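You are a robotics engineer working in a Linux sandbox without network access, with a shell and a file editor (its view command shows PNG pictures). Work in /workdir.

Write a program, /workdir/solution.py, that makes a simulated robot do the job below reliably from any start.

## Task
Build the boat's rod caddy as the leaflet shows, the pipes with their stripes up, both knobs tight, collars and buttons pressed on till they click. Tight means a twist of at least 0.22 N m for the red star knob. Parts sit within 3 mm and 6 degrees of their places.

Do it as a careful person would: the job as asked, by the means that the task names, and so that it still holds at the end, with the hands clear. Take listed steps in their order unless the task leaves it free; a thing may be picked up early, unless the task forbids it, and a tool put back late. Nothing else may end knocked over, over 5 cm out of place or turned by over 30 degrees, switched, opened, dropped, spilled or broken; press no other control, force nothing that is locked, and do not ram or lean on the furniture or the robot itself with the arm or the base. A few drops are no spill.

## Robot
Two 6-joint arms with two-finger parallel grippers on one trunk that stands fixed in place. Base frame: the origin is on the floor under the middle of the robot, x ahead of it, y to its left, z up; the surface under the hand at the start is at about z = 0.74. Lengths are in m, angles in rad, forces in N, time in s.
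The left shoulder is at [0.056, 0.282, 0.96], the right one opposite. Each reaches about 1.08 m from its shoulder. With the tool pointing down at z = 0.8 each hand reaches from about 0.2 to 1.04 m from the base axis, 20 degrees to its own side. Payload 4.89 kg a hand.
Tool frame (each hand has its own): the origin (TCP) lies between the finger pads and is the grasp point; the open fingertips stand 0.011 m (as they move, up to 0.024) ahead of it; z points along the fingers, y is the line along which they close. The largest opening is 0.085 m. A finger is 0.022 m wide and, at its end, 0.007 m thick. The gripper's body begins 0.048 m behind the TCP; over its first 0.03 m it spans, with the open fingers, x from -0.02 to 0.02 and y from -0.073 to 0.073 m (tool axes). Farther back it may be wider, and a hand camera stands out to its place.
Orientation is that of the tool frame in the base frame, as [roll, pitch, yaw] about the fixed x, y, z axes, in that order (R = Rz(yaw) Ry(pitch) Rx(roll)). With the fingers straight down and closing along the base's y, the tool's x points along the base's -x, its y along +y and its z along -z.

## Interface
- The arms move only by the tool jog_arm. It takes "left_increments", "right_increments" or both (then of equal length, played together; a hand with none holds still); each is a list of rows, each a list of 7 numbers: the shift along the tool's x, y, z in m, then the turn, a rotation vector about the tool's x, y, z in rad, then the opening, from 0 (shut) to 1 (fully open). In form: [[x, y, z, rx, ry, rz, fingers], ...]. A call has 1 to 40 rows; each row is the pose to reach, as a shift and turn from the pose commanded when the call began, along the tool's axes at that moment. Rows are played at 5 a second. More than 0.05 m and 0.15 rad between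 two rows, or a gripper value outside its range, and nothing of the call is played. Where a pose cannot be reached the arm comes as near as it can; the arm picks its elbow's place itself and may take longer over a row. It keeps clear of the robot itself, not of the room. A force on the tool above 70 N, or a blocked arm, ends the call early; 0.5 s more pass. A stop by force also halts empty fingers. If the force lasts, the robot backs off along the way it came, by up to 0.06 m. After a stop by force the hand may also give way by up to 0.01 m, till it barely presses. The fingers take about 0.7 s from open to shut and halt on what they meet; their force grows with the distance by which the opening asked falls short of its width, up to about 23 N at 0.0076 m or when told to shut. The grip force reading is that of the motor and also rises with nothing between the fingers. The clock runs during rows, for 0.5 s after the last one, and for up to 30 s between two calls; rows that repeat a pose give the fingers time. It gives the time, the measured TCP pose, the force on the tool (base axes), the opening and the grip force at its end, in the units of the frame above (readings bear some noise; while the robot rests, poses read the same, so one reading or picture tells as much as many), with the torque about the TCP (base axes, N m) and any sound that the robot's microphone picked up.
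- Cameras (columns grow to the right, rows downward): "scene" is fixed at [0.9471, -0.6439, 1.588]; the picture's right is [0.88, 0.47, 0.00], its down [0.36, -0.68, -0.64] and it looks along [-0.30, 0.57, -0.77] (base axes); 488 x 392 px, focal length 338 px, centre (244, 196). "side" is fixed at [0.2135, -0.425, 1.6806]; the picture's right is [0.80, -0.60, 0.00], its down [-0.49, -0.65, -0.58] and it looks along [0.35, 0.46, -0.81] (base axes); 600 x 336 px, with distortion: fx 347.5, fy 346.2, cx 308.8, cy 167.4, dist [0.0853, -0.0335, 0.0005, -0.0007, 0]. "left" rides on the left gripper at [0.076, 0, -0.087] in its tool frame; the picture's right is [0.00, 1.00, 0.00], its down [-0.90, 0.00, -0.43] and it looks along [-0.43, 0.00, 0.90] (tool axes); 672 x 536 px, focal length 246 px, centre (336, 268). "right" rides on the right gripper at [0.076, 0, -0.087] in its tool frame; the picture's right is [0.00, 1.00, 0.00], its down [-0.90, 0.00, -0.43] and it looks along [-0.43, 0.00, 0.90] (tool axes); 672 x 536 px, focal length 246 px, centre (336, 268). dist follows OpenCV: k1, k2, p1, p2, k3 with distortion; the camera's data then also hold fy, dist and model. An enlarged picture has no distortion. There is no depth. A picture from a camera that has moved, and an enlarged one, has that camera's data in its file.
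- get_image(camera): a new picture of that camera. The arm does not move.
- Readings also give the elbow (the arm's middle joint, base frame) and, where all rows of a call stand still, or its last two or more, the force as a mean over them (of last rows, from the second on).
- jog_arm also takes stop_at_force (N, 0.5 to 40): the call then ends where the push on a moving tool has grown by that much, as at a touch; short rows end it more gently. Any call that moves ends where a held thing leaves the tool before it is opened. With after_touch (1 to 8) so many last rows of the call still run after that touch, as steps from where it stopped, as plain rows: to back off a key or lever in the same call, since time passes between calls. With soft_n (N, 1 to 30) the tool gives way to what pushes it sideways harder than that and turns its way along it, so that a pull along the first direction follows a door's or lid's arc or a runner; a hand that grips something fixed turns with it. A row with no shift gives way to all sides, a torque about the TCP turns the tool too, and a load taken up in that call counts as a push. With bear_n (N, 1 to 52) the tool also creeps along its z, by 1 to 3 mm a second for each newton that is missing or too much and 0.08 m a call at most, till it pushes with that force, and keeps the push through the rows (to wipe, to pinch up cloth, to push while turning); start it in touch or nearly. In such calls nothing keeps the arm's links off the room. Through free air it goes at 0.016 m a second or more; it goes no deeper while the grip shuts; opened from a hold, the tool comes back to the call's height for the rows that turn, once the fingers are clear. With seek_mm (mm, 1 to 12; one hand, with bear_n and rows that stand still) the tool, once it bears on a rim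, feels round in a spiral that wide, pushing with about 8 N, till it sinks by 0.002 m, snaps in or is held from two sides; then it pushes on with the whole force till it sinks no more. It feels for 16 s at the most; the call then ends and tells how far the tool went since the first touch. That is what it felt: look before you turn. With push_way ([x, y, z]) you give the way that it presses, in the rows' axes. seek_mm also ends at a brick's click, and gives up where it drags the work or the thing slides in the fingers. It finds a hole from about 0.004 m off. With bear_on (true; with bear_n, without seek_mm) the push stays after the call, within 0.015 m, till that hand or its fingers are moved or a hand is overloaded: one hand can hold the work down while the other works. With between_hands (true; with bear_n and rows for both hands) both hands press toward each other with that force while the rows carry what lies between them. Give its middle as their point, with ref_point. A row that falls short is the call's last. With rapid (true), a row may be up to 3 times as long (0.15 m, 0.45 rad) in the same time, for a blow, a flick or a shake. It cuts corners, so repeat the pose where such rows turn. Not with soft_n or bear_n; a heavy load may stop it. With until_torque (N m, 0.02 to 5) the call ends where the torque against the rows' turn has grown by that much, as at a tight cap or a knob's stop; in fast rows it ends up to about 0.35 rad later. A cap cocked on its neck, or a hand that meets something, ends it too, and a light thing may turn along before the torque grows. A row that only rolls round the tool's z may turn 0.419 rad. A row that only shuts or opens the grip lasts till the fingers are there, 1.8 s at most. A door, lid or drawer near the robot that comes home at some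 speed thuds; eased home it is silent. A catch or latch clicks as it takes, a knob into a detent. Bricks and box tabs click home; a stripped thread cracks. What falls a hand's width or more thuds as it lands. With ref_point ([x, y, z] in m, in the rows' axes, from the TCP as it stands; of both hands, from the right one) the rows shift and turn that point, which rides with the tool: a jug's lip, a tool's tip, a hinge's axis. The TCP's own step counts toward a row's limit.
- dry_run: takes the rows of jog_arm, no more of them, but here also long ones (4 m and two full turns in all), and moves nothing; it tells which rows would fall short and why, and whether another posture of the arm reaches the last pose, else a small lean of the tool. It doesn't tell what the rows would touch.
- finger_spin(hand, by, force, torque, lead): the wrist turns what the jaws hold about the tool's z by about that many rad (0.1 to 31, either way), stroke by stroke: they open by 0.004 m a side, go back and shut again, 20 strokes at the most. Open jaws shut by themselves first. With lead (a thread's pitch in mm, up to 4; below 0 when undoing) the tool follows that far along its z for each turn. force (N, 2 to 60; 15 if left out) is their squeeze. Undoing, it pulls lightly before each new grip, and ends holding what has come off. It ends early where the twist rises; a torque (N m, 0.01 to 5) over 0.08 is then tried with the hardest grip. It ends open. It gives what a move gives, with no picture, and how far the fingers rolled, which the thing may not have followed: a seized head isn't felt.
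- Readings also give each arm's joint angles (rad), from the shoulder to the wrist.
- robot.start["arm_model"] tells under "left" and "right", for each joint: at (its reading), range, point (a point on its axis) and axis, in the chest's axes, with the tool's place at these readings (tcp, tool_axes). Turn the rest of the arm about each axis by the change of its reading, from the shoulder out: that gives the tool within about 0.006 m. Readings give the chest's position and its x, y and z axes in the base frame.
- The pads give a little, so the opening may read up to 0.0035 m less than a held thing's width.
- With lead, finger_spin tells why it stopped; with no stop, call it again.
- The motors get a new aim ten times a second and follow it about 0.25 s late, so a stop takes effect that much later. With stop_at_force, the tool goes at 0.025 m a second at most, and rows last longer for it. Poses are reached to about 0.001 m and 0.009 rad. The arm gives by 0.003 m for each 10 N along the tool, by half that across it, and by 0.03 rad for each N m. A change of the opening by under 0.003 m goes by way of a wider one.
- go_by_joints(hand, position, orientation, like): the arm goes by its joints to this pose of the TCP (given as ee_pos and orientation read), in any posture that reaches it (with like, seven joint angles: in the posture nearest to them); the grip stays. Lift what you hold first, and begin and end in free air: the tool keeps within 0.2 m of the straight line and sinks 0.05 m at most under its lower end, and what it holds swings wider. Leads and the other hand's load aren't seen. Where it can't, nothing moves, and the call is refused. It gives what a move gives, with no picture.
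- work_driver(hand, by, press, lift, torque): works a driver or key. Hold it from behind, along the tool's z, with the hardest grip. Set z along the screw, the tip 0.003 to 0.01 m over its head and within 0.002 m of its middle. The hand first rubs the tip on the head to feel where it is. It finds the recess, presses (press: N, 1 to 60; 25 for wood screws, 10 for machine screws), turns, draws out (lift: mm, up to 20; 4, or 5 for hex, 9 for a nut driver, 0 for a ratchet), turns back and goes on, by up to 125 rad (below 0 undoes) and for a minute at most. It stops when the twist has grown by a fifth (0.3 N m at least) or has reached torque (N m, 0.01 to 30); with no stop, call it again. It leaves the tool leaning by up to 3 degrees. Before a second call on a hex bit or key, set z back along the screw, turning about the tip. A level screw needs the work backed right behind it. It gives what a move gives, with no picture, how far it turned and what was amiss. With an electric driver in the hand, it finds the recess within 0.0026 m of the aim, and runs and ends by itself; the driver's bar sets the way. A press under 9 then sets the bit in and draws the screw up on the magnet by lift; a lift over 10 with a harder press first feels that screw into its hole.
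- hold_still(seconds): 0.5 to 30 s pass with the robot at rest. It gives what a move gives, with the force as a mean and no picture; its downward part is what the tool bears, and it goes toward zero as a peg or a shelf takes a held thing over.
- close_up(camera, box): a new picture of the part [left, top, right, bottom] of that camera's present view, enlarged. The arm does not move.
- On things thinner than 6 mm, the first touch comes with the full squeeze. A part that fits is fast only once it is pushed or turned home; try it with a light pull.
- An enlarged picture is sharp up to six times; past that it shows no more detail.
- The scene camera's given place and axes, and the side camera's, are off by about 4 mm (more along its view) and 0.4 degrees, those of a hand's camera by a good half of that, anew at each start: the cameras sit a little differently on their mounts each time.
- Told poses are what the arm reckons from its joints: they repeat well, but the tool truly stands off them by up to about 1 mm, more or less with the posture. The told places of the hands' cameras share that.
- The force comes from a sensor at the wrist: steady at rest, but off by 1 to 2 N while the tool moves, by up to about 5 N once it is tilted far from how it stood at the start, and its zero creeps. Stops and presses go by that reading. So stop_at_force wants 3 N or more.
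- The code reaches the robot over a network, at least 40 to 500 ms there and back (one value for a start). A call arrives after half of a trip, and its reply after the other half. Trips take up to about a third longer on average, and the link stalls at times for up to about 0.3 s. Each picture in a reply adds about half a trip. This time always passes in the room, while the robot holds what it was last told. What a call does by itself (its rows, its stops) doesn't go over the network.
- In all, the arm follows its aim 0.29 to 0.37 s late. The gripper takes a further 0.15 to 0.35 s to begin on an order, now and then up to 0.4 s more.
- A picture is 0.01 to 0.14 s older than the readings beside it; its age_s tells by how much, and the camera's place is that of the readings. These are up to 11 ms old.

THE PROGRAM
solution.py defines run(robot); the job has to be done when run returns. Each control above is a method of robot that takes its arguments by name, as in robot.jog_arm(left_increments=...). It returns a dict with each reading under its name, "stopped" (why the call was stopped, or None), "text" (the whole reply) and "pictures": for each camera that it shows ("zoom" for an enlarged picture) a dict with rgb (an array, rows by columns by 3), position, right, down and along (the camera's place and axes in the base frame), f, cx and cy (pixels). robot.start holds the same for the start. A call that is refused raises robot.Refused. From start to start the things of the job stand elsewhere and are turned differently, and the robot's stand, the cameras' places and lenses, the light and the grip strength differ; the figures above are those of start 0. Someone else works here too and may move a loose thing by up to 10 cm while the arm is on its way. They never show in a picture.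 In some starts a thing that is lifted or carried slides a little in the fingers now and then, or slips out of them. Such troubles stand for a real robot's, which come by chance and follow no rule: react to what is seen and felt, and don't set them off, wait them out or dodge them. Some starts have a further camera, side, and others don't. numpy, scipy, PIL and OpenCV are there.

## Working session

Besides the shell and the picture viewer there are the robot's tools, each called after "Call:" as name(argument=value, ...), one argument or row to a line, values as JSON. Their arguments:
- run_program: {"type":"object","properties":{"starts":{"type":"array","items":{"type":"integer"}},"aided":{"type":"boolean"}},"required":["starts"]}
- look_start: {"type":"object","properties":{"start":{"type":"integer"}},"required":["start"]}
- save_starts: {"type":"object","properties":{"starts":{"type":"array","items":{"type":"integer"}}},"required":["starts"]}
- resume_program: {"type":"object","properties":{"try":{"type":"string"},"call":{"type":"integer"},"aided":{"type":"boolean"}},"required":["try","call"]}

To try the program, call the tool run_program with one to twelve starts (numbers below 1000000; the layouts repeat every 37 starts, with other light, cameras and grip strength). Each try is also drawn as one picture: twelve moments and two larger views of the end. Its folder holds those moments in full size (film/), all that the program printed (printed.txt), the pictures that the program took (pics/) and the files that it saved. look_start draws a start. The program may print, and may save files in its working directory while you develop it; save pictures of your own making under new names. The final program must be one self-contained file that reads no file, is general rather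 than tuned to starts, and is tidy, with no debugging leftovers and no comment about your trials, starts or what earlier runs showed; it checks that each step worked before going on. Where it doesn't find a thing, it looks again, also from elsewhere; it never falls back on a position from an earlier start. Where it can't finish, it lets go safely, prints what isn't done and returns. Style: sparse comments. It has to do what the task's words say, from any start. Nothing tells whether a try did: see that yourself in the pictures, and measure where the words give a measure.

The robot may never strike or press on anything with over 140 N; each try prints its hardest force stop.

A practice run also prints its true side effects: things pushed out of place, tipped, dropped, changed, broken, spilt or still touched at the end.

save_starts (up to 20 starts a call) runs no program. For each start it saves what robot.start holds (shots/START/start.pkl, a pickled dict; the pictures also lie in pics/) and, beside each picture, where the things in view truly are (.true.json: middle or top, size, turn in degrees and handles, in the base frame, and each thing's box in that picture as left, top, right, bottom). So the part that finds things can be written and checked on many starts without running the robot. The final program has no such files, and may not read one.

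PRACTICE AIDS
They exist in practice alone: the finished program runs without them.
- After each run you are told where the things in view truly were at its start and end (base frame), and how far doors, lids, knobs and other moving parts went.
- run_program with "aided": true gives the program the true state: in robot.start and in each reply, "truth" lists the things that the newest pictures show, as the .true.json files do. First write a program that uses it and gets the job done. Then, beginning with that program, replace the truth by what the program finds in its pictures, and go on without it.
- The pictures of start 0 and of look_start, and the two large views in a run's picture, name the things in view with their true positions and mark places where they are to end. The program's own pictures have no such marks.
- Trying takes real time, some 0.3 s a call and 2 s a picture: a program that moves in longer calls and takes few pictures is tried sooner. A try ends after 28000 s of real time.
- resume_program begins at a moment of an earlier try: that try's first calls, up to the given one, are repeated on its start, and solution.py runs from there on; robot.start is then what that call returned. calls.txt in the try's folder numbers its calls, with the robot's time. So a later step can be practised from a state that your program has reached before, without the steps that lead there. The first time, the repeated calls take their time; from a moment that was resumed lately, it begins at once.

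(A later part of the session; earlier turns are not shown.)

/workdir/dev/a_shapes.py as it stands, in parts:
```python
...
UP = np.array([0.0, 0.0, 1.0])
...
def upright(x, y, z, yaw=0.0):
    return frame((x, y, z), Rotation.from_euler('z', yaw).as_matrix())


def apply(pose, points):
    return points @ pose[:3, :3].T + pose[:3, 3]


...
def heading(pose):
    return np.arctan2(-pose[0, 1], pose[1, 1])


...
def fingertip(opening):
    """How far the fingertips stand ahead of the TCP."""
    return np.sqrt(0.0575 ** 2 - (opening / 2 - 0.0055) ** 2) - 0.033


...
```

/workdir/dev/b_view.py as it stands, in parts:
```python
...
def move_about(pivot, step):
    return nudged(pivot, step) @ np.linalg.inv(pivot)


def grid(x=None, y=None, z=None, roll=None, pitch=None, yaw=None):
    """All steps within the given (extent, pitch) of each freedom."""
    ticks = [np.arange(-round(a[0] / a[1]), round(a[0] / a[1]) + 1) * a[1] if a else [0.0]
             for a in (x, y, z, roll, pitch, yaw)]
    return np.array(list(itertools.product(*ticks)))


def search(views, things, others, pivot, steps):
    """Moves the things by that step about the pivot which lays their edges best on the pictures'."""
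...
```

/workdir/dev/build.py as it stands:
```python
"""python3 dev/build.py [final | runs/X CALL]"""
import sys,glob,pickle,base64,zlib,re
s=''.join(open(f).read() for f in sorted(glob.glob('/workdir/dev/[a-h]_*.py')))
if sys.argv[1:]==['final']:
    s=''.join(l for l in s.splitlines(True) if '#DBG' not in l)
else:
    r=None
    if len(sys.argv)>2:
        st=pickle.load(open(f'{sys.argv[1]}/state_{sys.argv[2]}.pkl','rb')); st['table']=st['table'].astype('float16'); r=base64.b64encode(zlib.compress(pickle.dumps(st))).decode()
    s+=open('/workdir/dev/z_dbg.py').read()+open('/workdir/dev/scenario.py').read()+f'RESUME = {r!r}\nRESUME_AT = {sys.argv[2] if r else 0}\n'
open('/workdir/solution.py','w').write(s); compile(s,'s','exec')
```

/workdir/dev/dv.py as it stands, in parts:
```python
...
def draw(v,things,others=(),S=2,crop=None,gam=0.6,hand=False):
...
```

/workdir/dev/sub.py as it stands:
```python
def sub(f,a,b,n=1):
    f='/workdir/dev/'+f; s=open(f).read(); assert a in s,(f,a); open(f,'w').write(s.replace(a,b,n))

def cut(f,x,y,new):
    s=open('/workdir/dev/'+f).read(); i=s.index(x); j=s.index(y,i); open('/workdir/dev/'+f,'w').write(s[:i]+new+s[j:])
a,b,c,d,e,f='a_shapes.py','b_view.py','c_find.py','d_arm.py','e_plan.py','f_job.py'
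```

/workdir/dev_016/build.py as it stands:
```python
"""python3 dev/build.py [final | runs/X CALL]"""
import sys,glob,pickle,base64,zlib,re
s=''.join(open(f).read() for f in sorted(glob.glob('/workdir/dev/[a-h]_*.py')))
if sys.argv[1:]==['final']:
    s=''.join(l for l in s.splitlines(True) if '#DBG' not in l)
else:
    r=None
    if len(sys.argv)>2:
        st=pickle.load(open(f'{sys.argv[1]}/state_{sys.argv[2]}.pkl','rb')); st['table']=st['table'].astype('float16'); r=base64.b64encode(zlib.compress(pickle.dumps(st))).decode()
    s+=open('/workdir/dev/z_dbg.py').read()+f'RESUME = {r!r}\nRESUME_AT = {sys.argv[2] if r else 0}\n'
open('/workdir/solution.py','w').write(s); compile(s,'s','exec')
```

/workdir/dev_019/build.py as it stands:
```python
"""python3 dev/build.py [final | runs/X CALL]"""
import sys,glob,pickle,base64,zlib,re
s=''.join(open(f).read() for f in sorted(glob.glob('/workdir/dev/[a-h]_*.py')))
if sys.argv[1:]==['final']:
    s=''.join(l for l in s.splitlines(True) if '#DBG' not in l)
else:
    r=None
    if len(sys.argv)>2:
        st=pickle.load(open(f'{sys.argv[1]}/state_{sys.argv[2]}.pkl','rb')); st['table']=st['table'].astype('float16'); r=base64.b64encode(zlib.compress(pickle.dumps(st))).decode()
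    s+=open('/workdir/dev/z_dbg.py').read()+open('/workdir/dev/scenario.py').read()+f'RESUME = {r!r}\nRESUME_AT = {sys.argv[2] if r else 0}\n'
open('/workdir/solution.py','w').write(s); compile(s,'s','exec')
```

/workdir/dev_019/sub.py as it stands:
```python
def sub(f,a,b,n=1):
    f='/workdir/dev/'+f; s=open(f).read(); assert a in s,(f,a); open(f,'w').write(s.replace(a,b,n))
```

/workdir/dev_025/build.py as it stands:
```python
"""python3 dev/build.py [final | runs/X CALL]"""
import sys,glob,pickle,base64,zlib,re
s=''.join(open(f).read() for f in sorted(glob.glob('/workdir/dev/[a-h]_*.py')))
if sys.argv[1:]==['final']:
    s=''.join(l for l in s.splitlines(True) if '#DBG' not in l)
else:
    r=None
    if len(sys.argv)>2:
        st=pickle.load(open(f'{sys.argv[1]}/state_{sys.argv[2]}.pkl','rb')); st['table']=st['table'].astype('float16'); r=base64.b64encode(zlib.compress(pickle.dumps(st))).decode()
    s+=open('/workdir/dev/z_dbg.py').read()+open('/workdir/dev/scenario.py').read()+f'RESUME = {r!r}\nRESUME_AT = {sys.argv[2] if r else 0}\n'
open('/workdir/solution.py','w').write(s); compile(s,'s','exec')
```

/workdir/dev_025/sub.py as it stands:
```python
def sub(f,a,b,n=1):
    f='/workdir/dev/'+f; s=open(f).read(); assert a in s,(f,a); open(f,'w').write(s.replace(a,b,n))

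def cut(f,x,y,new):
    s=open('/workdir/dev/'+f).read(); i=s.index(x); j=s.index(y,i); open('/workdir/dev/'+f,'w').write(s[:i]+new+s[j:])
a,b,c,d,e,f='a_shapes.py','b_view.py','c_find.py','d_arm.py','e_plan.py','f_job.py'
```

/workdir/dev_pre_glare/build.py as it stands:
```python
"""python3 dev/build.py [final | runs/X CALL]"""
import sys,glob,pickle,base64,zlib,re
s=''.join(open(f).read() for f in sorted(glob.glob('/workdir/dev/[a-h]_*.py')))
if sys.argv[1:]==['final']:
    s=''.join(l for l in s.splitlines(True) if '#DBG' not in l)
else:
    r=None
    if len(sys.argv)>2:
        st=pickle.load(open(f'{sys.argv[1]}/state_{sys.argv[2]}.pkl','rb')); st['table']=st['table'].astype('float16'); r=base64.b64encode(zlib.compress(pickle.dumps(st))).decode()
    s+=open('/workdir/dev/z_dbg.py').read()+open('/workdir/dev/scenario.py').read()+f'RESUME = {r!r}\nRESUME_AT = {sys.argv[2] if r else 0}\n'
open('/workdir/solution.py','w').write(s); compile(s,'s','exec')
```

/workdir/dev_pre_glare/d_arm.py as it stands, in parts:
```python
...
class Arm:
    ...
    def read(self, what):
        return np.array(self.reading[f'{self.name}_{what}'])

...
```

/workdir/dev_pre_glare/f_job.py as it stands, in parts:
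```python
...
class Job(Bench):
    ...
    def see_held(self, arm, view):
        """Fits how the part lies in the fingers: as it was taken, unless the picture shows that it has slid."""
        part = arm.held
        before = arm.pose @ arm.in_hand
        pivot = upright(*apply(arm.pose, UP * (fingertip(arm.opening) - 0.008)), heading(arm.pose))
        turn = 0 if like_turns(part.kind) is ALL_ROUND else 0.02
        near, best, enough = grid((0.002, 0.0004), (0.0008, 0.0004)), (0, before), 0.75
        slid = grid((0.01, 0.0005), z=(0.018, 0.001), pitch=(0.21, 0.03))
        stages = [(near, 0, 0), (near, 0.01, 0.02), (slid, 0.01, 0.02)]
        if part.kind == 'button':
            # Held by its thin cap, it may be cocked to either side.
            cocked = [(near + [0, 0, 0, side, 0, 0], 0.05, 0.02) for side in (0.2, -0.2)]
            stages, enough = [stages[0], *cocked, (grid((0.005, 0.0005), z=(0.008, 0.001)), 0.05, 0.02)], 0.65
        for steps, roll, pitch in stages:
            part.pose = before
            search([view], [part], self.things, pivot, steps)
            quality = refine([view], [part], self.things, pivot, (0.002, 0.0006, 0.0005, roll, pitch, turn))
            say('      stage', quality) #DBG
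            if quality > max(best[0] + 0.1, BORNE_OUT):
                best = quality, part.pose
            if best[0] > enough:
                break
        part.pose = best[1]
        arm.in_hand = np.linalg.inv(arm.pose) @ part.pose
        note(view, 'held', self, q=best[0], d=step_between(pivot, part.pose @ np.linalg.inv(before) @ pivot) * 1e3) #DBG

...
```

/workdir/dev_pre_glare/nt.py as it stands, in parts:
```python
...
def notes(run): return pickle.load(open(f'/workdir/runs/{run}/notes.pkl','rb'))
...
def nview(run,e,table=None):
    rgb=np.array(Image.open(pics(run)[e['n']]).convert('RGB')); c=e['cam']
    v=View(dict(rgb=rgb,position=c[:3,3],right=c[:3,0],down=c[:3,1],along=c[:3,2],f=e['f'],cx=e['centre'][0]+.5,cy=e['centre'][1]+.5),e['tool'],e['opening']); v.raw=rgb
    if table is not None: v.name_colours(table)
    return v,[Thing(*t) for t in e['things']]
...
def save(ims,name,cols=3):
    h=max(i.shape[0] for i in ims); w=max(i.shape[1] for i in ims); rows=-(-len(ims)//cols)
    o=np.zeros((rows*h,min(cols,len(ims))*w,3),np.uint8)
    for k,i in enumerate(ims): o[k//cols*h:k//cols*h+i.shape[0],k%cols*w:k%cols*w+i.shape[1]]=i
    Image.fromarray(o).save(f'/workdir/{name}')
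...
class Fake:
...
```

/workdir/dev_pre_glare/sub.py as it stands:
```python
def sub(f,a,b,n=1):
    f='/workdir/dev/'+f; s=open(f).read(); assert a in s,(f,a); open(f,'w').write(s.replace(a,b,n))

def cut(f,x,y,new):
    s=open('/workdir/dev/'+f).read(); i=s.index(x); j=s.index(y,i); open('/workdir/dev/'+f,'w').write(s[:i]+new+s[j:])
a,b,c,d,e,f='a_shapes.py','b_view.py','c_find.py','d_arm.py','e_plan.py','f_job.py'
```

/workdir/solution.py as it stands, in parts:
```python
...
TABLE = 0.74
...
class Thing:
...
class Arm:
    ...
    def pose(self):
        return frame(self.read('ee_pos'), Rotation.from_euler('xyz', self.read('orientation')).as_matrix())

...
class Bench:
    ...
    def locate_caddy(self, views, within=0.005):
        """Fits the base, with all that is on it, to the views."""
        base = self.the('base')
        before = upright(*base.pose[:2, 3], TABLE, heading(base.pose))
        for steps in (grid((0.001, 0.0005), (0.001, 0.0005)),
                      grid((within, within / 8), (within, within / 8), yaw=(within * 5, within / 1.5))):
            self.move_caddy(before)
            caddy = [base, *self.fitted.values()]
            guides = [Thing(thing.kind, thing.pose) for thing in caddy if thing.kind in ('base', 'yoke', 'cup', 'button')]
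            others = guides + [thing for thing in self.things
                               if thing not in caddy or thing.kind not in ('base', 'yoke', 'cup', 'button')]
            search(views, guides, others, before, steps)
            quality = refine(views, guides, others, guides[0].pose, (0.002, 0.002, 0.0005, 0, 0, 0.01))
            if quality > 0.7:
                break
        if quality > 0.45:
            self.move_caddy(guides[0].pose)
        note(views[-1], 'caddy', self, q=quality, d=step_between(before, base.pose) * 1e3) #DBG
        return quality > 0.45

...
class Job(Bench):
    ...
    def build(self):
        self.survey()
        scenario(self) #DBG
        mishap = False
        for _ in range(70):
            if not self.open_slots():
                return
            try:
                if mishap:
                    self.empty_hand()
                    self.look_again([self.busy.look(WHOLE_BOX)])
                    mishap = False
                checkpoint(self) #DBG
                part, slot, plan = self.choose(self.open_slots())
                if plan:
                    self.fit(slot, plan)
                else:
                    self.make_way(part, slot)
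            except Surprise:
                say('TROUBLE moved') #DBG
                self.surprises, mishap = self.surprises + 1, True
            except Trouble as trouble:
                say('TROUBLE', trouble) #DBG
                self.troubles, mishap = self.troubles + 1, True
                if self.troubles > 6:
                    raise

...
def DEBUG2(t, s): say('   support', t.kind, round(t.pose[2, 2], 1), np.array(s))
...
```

View /workdir/m.png

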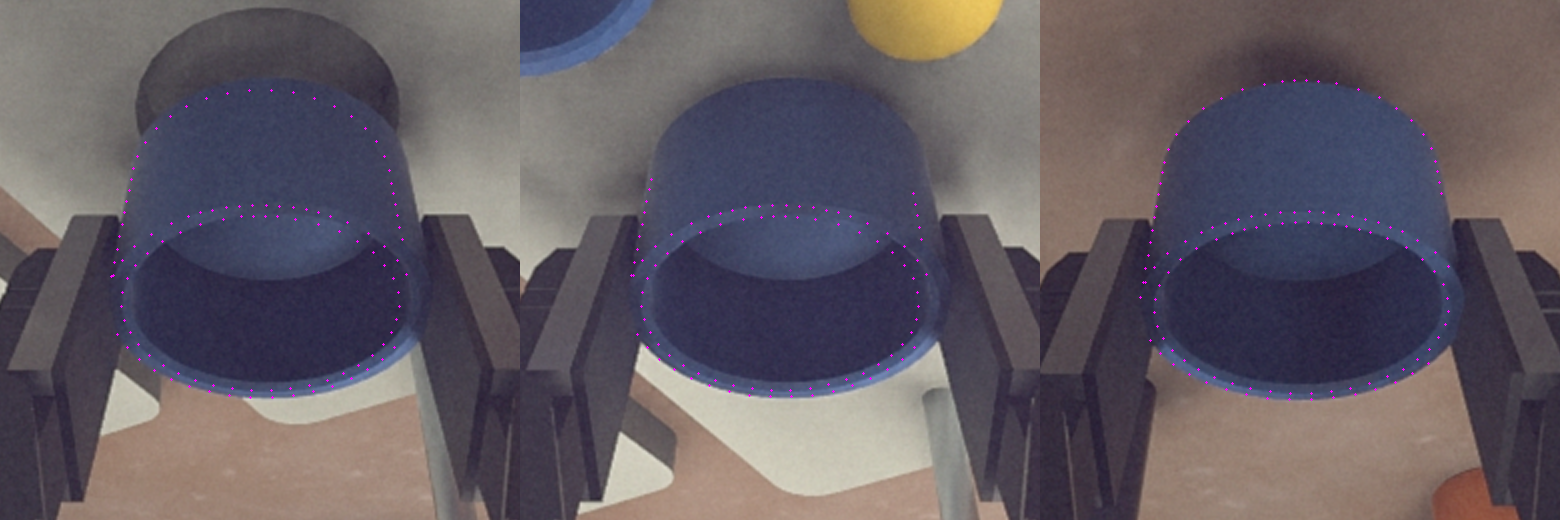

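```bash
cd /workdir && cat > dev/held.py <<'E'
import sys; A=sys.argv[1:]; sys.argv=sys.argv[:1]
exec(open('/workdir/dev/nt.py').read())
def cases(runs):
    for r in runs:
        r=os.path.basename(r); N=[e for e in notes(r) if e['tag']=='held']; L=[]; arm=None; first=False
        for l in open(f'/workdir/runs/{r}/log.txt'):
            if ' == ' in l: arm=l.split()[4]
            if 'gripped' in l: first=True
            if ' held q' in l:
                L.append((arm,first,float(re.search(r'q=([0-9.]+)',l)[1]),np.array(re.search(r'd=\[(.*)\]',l)[1].split(),float))); first=False
        for e,(arm,first,q,d) in zip(N,L):
            if first: yield r,e,arm,q,d
RUNS=sorted(glob.glob('/workdir/runs/021_*'))+sorted(glob.glob('/workdir/runs/025_*'))
if not A:
    from collections import defaultdict
    D=defaultdict(list)
    for r,e,arm,q,d in cases(RUNS): D[r,arm].append((q,*d))
    for k,v in sorted(D.items()):
        v=np.array(v); print(k[0][4:],k[1][0],len(v),'q %.2f min %.2f'%(np.median(v[:,0]),v[:,0].min()),'med',np.median(v[:,1:4],0),'ymax',v[:,2].min(),v[:,2].max(),'slid',int((np.abs(v[:,[1,3]]).max(1)>3).sum()))
E
python3 dev/held.py
```

```text
start14 l 13 q 0.85 min 0.65 med [ 0.74 -0.8  -0.5 ] ymax -1.11 0.35 slid 0
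start14 r 6 q 0.83 min 0.79 med [ 0.9   0.52 -0.33] ymax 0.44 0.75 slid 0
start41 l 16 q 0.88 min 0.53 med [ 0.16  0.17 -0.03] ymax -1.11 0.75 slid 1
start41 r 3 q 0.76 min 0.73 med [ 1.33 -0.41 -1.35] ymax -0.56 0.34 slid 0
start43 l 15 q 0.84 min 0.71 med [ 0.32  1.2  -0.28] ymax -0.37 1.69 slid 1
start43 r 6 q 0.83 min 0.72 med [ 1.27  0.86 -0.78] ymax 0.01 1.39 slid 0
start44 l 8 q 0.74 min 0.64 med [ 0.57 -0.7  -0.58] ymax -1.5 -0.07 slid 0
start44 r 11 q 0.88 min 0.70 med [ 0.89 -0.24 -0.34] ymax -1.16 0.14 slid 0
start45 l 14 q 0.86 min 0.66 med [0.33 0.59 0.13] ymax -0.28 1.0 slid 0
start45 r 5 q 0.83 min 0.78 med [-0.05 -0.91 -0.97] ymax -1.16 -0.25 slid 0
start46 l 13 q 0.81 min 0.69 med [ 0.48  0.03 -0.51] ymax -0.82 1.17 slid 0
start46 r 6 q 0.89 min 0.77 med [ 0.23 -0.7  -0.1 ] ymax -1.19 -0.05 slid 1
start47 l 15 q 0.83 min 0.73 med [ 0.21  0.85 -0.4 ] ymax -0.42 1.41 slid 0
start47 r 4 q 0.77 min 0.75 med [ 0.21 -0.61 -0.15] ymax -0.75 -0.22 slid 0
start48 l 18 q 0.90 min 0.71 med [-0.03  0.57 -0.1 ] ymax -0.6 1.73 slid 0
start48 r 5 q 0.88 min 0.79 med [0.49 0.07 0.48] ymax -0.2 0.76 slid 0
start49 l 14 q 0.77 min 0.00 med [ 0.79 -0.41 -0.26] ymax -1.21 0.35 slid 2
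start49 r 8 q 0.85 min 0.81 med [ 0.42 -0.02  0.03] ymax -0.85 0.75 slid 1
start51 l 13 q 0.79 min 0.63 med [ 0.46 -0.53 -0.49] ymax -1.41 0.76 slid 1
start51 r 6 q 0.77 min 0.73 med [ 1.47  0.56 -1.04] ymax 0.27 1.29 slid 2
start52 l 3 q 0.94 min 0.88 med [ 0.35  0.5  -0.34] ymax 0.06 0.75 slid 1
start53 l 13 q 0.87 min 0.78 med [ 0.02  0.66 -0.14] ymax -0.57 1.14 slid 0
start53 r 6 q 0.81 min 0.70 med [ 1.42  0.3  -0.94] ymax -0.19 0.81 slid 0
start52 l 14 q 0.84 min 0.66 med [0.17 0.48 0.08] ymax -1.35 1.28 slid 0
start52 r 5 q 0.87 min 0.73 med [-0.09 -1.62 -0.32] ymax -1.95 -1.2 slid 0
start74 l 9 q 0.78 min 0.56 med [-0.11  0.62  0.  ] ymax -0.03 1.23 slid 0
start74 r 10 q 0.84 min 0.75 med [ 0.66  0.09 -0.42] ymax -0.29 0.91 slid 0
start75 l 12 q 0.95 min 0.39 med [ 0.18  0.47 -0.03] ymax -0.13 1.34 slid 0
start75 r 7 q 0.90 min 0.78 med [ 0.09 -0.54 -0.18] ymax -0.85 0.07 slid 1
start76 l 13 q 0.79 min 0.70 med [ 0.33  0.13 -0.54] ymax -1.03 0.72 slid 0
start76 r 6 q 0.82 min 0.71 med [ 1.02 -0.11 -0.83] ymax -0.65 0.92 slid 0
start77 l 16 q 0.81 min 0.68 med [ 0.59 -1.09 -0.29] ymax -1.51 -0.15 slid 0
start77 r 3 q 0.77 min 0.76 med [ 1.61  0.02 -1.06] ymax -0.36 0.44 slid 0
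start78 l 16 q 0.87 min 0.70 med [ 0.38 -0.03 -0.43] ymax -0.64 0.48 slid 0
start78 r 3 q 0.85 min 0.72 med [ 1.54  0.98 -0.59] ymax 0.97 1.07 slid 0
start79 l 2 q 0.91 min 0.86 med [-0.3 -0.8  0. ] ymax -1.26 -0.35 slid 0
start87 l 15 q 0.84 min 0.68 med [ 0.11  0.05 -0.35] ymax -1.29 1.0 slid 0
start87 r 4 q 0.82 min 0.73 med [ 1.81  0.01 -1.11] ymax -0.14 0.32 slid 0
start89 l 13 q 0.88 min 0.71 med [ 0.27  0.21 -0.01] ymax -0.89 0.65 slid 0
start89 r 6 q 0.83 min 0.72 med [ 0.74  0.36 -0.66] ymax -0.39 0.48 slid 0
start91 l 18 q 0.87 min 0.73 med [ 0.52  0.77 -0.36] ymax -0.47 1.25 slid 0
start91 r 1 q 0.77 min 0.77 med [ 1.37 -0.77 -1.39] ymax -0.77 -0.77 slid 0
start92 l 14 q 0.82 min 0.55 med [0.25 1.42 0.07] ymax -0.06 1.93 slid 2
start92 r 7 q 0.78 min 0.70 med [ 1.01 -0.68 -0.68] ymax -0.97 0.62 slid 1
start93 l 13 q 0.83 min 0.66 med [ 0.2  -0.83 -0.25] ymax -1.25 0.02 slid 0
start93 r 6 q 0.82 min 0.79 med [ 0.65  0.41 -0.26] ymax 0.08 0.56 slid 0
```

```bash
cd /workdir && cat > /tmp/e.py <<'E'
exec(open('/workdir/dev/sub.py').read())
sub(f,"grid((0.002, 0.0004), (0.0008, 0.0004)), (0, before), 0.75","grid((0.002, 0.0004), (0.002, 0.0004)), (0, before), 0.75")
sub(f,"(0.002, 0.0006, 0.0005, roll, pitch, turn)","(0.002, 0.001, 0.0005, roll, pitch, turn)")
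E
python3 /tmp/e.py; cat >> dev/held.py <<'E'
else:
    out=[]
    for r,e,arm,q,d in cases(RUNS[int(A[0])::2]):
        v,T=nview(r,e); job=Job(Fake()); job.things=T; part=T[e['held']]
        class Ar: pose=e['tool']; opening=e['opening']; held=part
        pivot=upright(*apply(Ar.pose,UP*(fingertip(Ar.opening)-0.008)),heading(Ar.pose))
        before=np.linalg.inv(move_about(pivot,d*1e-3))@part.pose; Ar.in_hand=np.linalg.inv(Ar.pose)@before; v.n=0
        res={}
        def note(view,tag,job,**k): res.update(k)
        job.see_held(Ar,v); out.append((q,res['q']))
        if abs(res['d']-d)[:3].max()>1.0 or res['q']<q-.05 or res['q']<.6: print(r,e['n'],part.kind,q,d[:5],'-> %.2f'%res['q'],res['d'][:5],flush=True)
    print(np.mean(out,0),len(out))
E
(python3 dev/held.py 0 & python3 dev/held.py 1; wait)
```

```text
021_start41 363 pipe 0.75 [-1.4   0.33 -7.95  0.59  5.98] -> 0.63 [-0.99  0.27 -8.75  0.1  22.57]
021_start14 367 pipe 0.81 [ 0.99  0.48  0.74 -2.63  7.76] -> 0.70 [ 2.39  0.43  0.01 -0.   -0.  ]
021_start47 378 pipe 0.8 [ 0.03  0.96 -0.06 -4.27  6.25] -> 0.72 [-0.64  0.66  0.19  0.    0.  ]
021_start49 38 button 0.75 [   3.37   -0.3    -6.92   -1.67 -215.91] -> 0.84 [ -1.45  -1.36  -0.21 221.77 -22.66]
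021_start49 78 button 0.0 [ 0.  0.  0.  0. -0.] -> 0.69 [  0.33  -1.65  -0.12 276.25  -0.36]
021_start49 94 button 0.82 [  5.53   0.21   2.38   2.21 136.55] -> 0.69 [ 6.58  0.16  1.83  2.77 35.19]
021_start49 439 pipe 0.58 [-1.09 -1.07  0.08  0.    0.  ] -> 0.58 [-1.09 -1.08  0.07  0.    0.  ]
025_start74 181 post 0.83 [ 2.5   1.23 -0.92 -4.85 11.01] -> 0.73 [ 1.81  1.2  -0.64  0.   -0.  ]
025_start74 382 pipe 0.56 [-0.52  0.62  0.33  0.   -0.  ] -> 0.57 [-0.51  0.62  0.32  0.   -0.  ]
025_start75 528 collar 0.39 [-0.98  1.34  1.12  0.    0.  ] -> 0.35 [ 1.75  2.27  0.06 12.08  7.37]
025_start92 111 cup 0.55 [  8.94   0.23  -4.92  -1.37 -34.33] -> 0.72 [ 2.35  1.76 -0.16  0.   -0.  ]
[0.83 0.83] 202
[0.83 0.83] 232
```

```bash
cd /workdir && awk '{n=substr($1,2)+0} n>=518 && n<=550' runs/025_start75/log.txt | cut -c1-150; cat > /tmp/a.py <<'E'
exec(open('/workdir/dev/nt.py').read())
ims=[]
for r,n in (('025_start75',528),('025_start74',382),('021_start49',439)):
  for e in notes(r):
    if e['tag']=='held' and e['n']==n:
        v,T=nview(r,e); h=T[e['held']]
        ims.append(draw(v,[h],T,S=2,crop=260,gam=0.6))
save(ims,'m.png')
E
python3 /tmp/a.py
```

```text
#518    caddy q=0.89 d=[ 0.17 -0.22 -0.04  0.    0.    0.32]
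#518    seated q=0.84 d=[ 0.22  0.28 -0.12]
#518    RESULT True True
#518 checkpoint t 1193.9
#518 == collar -25 left cost 3.98 [0.62 0.38 0.77 0.   0.42 0.  ] [-1.57  0.42  0.  ]
#522    support collar 1.0 [ 43.  -14.5  -1. ]
#522    above q=0.77 d=[-0.41 -0.07  0.    0.    0.    0.  ]
#525    gripped 0.054 25.6 [0.39 0.18 0.18 0.65 1.88 0.54]
#528    caddy q=0.97 d=[0.44 0.16 0.15 0.   0.   0.91]
#528       stage 0.3922
#528       stage 0.45
#528       stage 0.2995
#528    held q=0.39 d=[-0.98  1.34  1.12  0.    0.    0.  ]
#529    settled [-0.04 -0.43  0.06 -3.28 -2.    0.1 ]
#530    lowered 2.7 [-0.9 -0.2  4.6] [0.09 0.09 0.01] False False
#531    pressed 933.6 [-0.4 -0.6  1.6] False
#537    pressed 951.5 [-4.5  2.2 37.3] True
#539    caddy q=0.93 d=[-0.26  0.03  0.    0.    0.   -0.11]
#539    seated q=0.82 d=[ 0.36 -0.3  -0.54]
#539    RESULT True True
#539 checkpoint t 1248.7
#539 TROUBLE no collar is to be seen
#548    caddy q=0.87 d=[-0.19  0.5  -0.06  0.    0.    0.87]
#548    best_of 17 [] next [0.31 0.25]
#548 lacking {'collar': 1}
```

View /workdir/m.png

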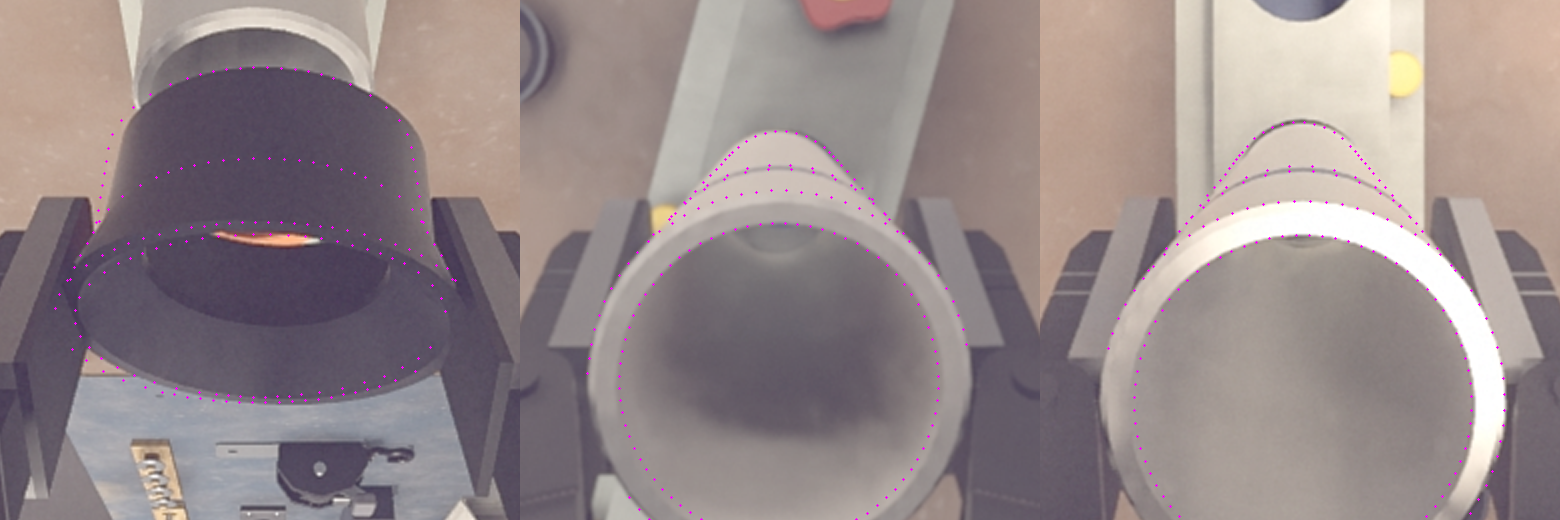

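```bash
cd /workdir && cat > /tmp/e.py <<'E'
exec(open('/workdir/dev/sub.py').read())
cut(f,"        near, best, enough = grid","        for steps, roll, pitch in stages:","""        near, best, enough = grid((0.002, 0.0004), (0.002, 0.0004)), (0, before), 0.75
        slid = grid((0.01, 0.0005), z=(0.018, 0.001), pitch=(0.21, 0.03)), 0.01, 0.02
        if part.kind == 'button':
            slid, enough = (grid((0.005, 0.0005), z=(0.008, 0.001)), 0.05, 0.02), 0.65
        # Held by a thin rim, a part may be cocked to either side.
        cocks = {'button': (0.2, -0.2), 'collar': (0.1, -0.1)}.get(part.kind, ())
        tilted = [(near + [0, 0, 0, cock, 0, 0], 0.05, 0.02) for cock in cocks] or [(near, 0.01, 0.02)]
""")
sub(f,"for steps, roll, pitch in stages:","for steps, roll, pitch in [(near, 0, 0), *tilted, slid]:")
sub('held.py',"        v,T=nview(r,e); job","        if len(A)>1 and e['things'][e['held']][0] not in A[1]: continue\n        v,T=nview(r,e); job")
E
python3 /tmp/e.py; (python3 dev/held.py 0 collar,button & python3 dev/held.py 1 collar,button; wait)
```

```text
021_start49 38 button 0.75 [   3.37   -0.3    -6.92   -1.67 -215.91] -> 0.84 [ -1.45  -1.36  -0.21 221.77 -22.66]
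021_start49 78 button 0.0 [ 0.  0.  0.  0. -0.] -> 0.69 [  0.33  -1.65  -0.12 276.25  -0.36]
021_start49 94 button 0.82 [  5.53   0.21   2.38   2.21 136.55] -> 0.69 [ 6.58  0.16  1.83  2.77 35.19]
[0.85 0.85] 73
[0.83 0.84] 66
```

```bash
cd /workdir && python3 dev/build.py final && wc solution.py && awk 'length>120 {print FILENAME": "FNR": "length}' solution.py; python3 -m pyflakes solution.py 2>&1 | head; python3 - <<'E'
import ast,re
s=open('/workdir/solution.py').read(); t=ast.parse(s)
names=set()
for n in ast.walk(t):
    if isinstance(n,(ast.FunctionDef,ast.ClassDef)): names.add(n.name)
    if isinstance(n,ast.Name) and isinstance(n.ctx,ast.Store): names.add(n.id)
    if isinstance(n,ast.Attribute) and isinstance(n.ctx,ast.Store): names.add(n.attr)
    if isinstance(n,ast.arg): names.add(n.arg)
print([n for n in names if len(re.findall(r'\b'+n+r'\b',s))<2])
for fn in ast.walk(t):
    if isinstance(fn,ast.FunctionDef):
        st={n.id for n in ast.walk(fn) if isinstance(n,ast.Name) and isinstance(n.ctx,ast.Store)}|{a.arg for a in fn.args.args}
        ld={n.id for n in ast.walk(fn) if isinstance(n,ast.Name) and isinstance(n.ctx,ast.Load)}
        if st-ld-{'_'}: print(fn.name,st-ld-{'_'})
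print(re.findall(r'.*\b(?:say|note|DEBUG2?|checkpoint|scenario|dump)\(.*',s))
E
```

```text
 1666  9929 82363 solution.py
solution.py: 1239: 122
python3.13: No module named pyflakes
[]
sample {'self'}
lower {'self'}
press {'self'}
tighten {'self'}
[]
```

```bash
cd /workdir && cat > /tmp/e.py <<'E'
exec(open('/workdir/dev/sub.py').read())
cut(f,"            caddy = [base, *self.fitted.values()]","            search(views, guides, others, before, steps)","""            guides = [Thing(thing.kind, thing.pose) for thing in plain]
            others = guides + [thing for thing in self.things if thing not in plain]
""")
sub(f,"""        before = upright(*base.pose[:2, 3], TABLE, heading(base.pose))
""","""        before = upright(*base.pose[:2, 3], TABLE, heading(base.pose))
        plain = [base] + [part for part in self.fitted.values() if part.kind in ('yoke', 'cup', 'button')]
""")
sub(f,"""    except Trouble as trouble:
        print('Stopped:', trouble)""","""    except (Trouble, robot.Refused, ValueError, cv2.error) as trouble:
        print('Stopped:', trouble)
        __import__('traceback').print_exc() #DBG""")
E
python3 /tmp/e.py; python3 dev/build.py final && awk 'length>120 {print FILENAME": "FNR": "length}' solution.py; python3 dev/build.py && rm -rf dev_026 && cp -r dev dev_026
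```

```text
(no output)
```

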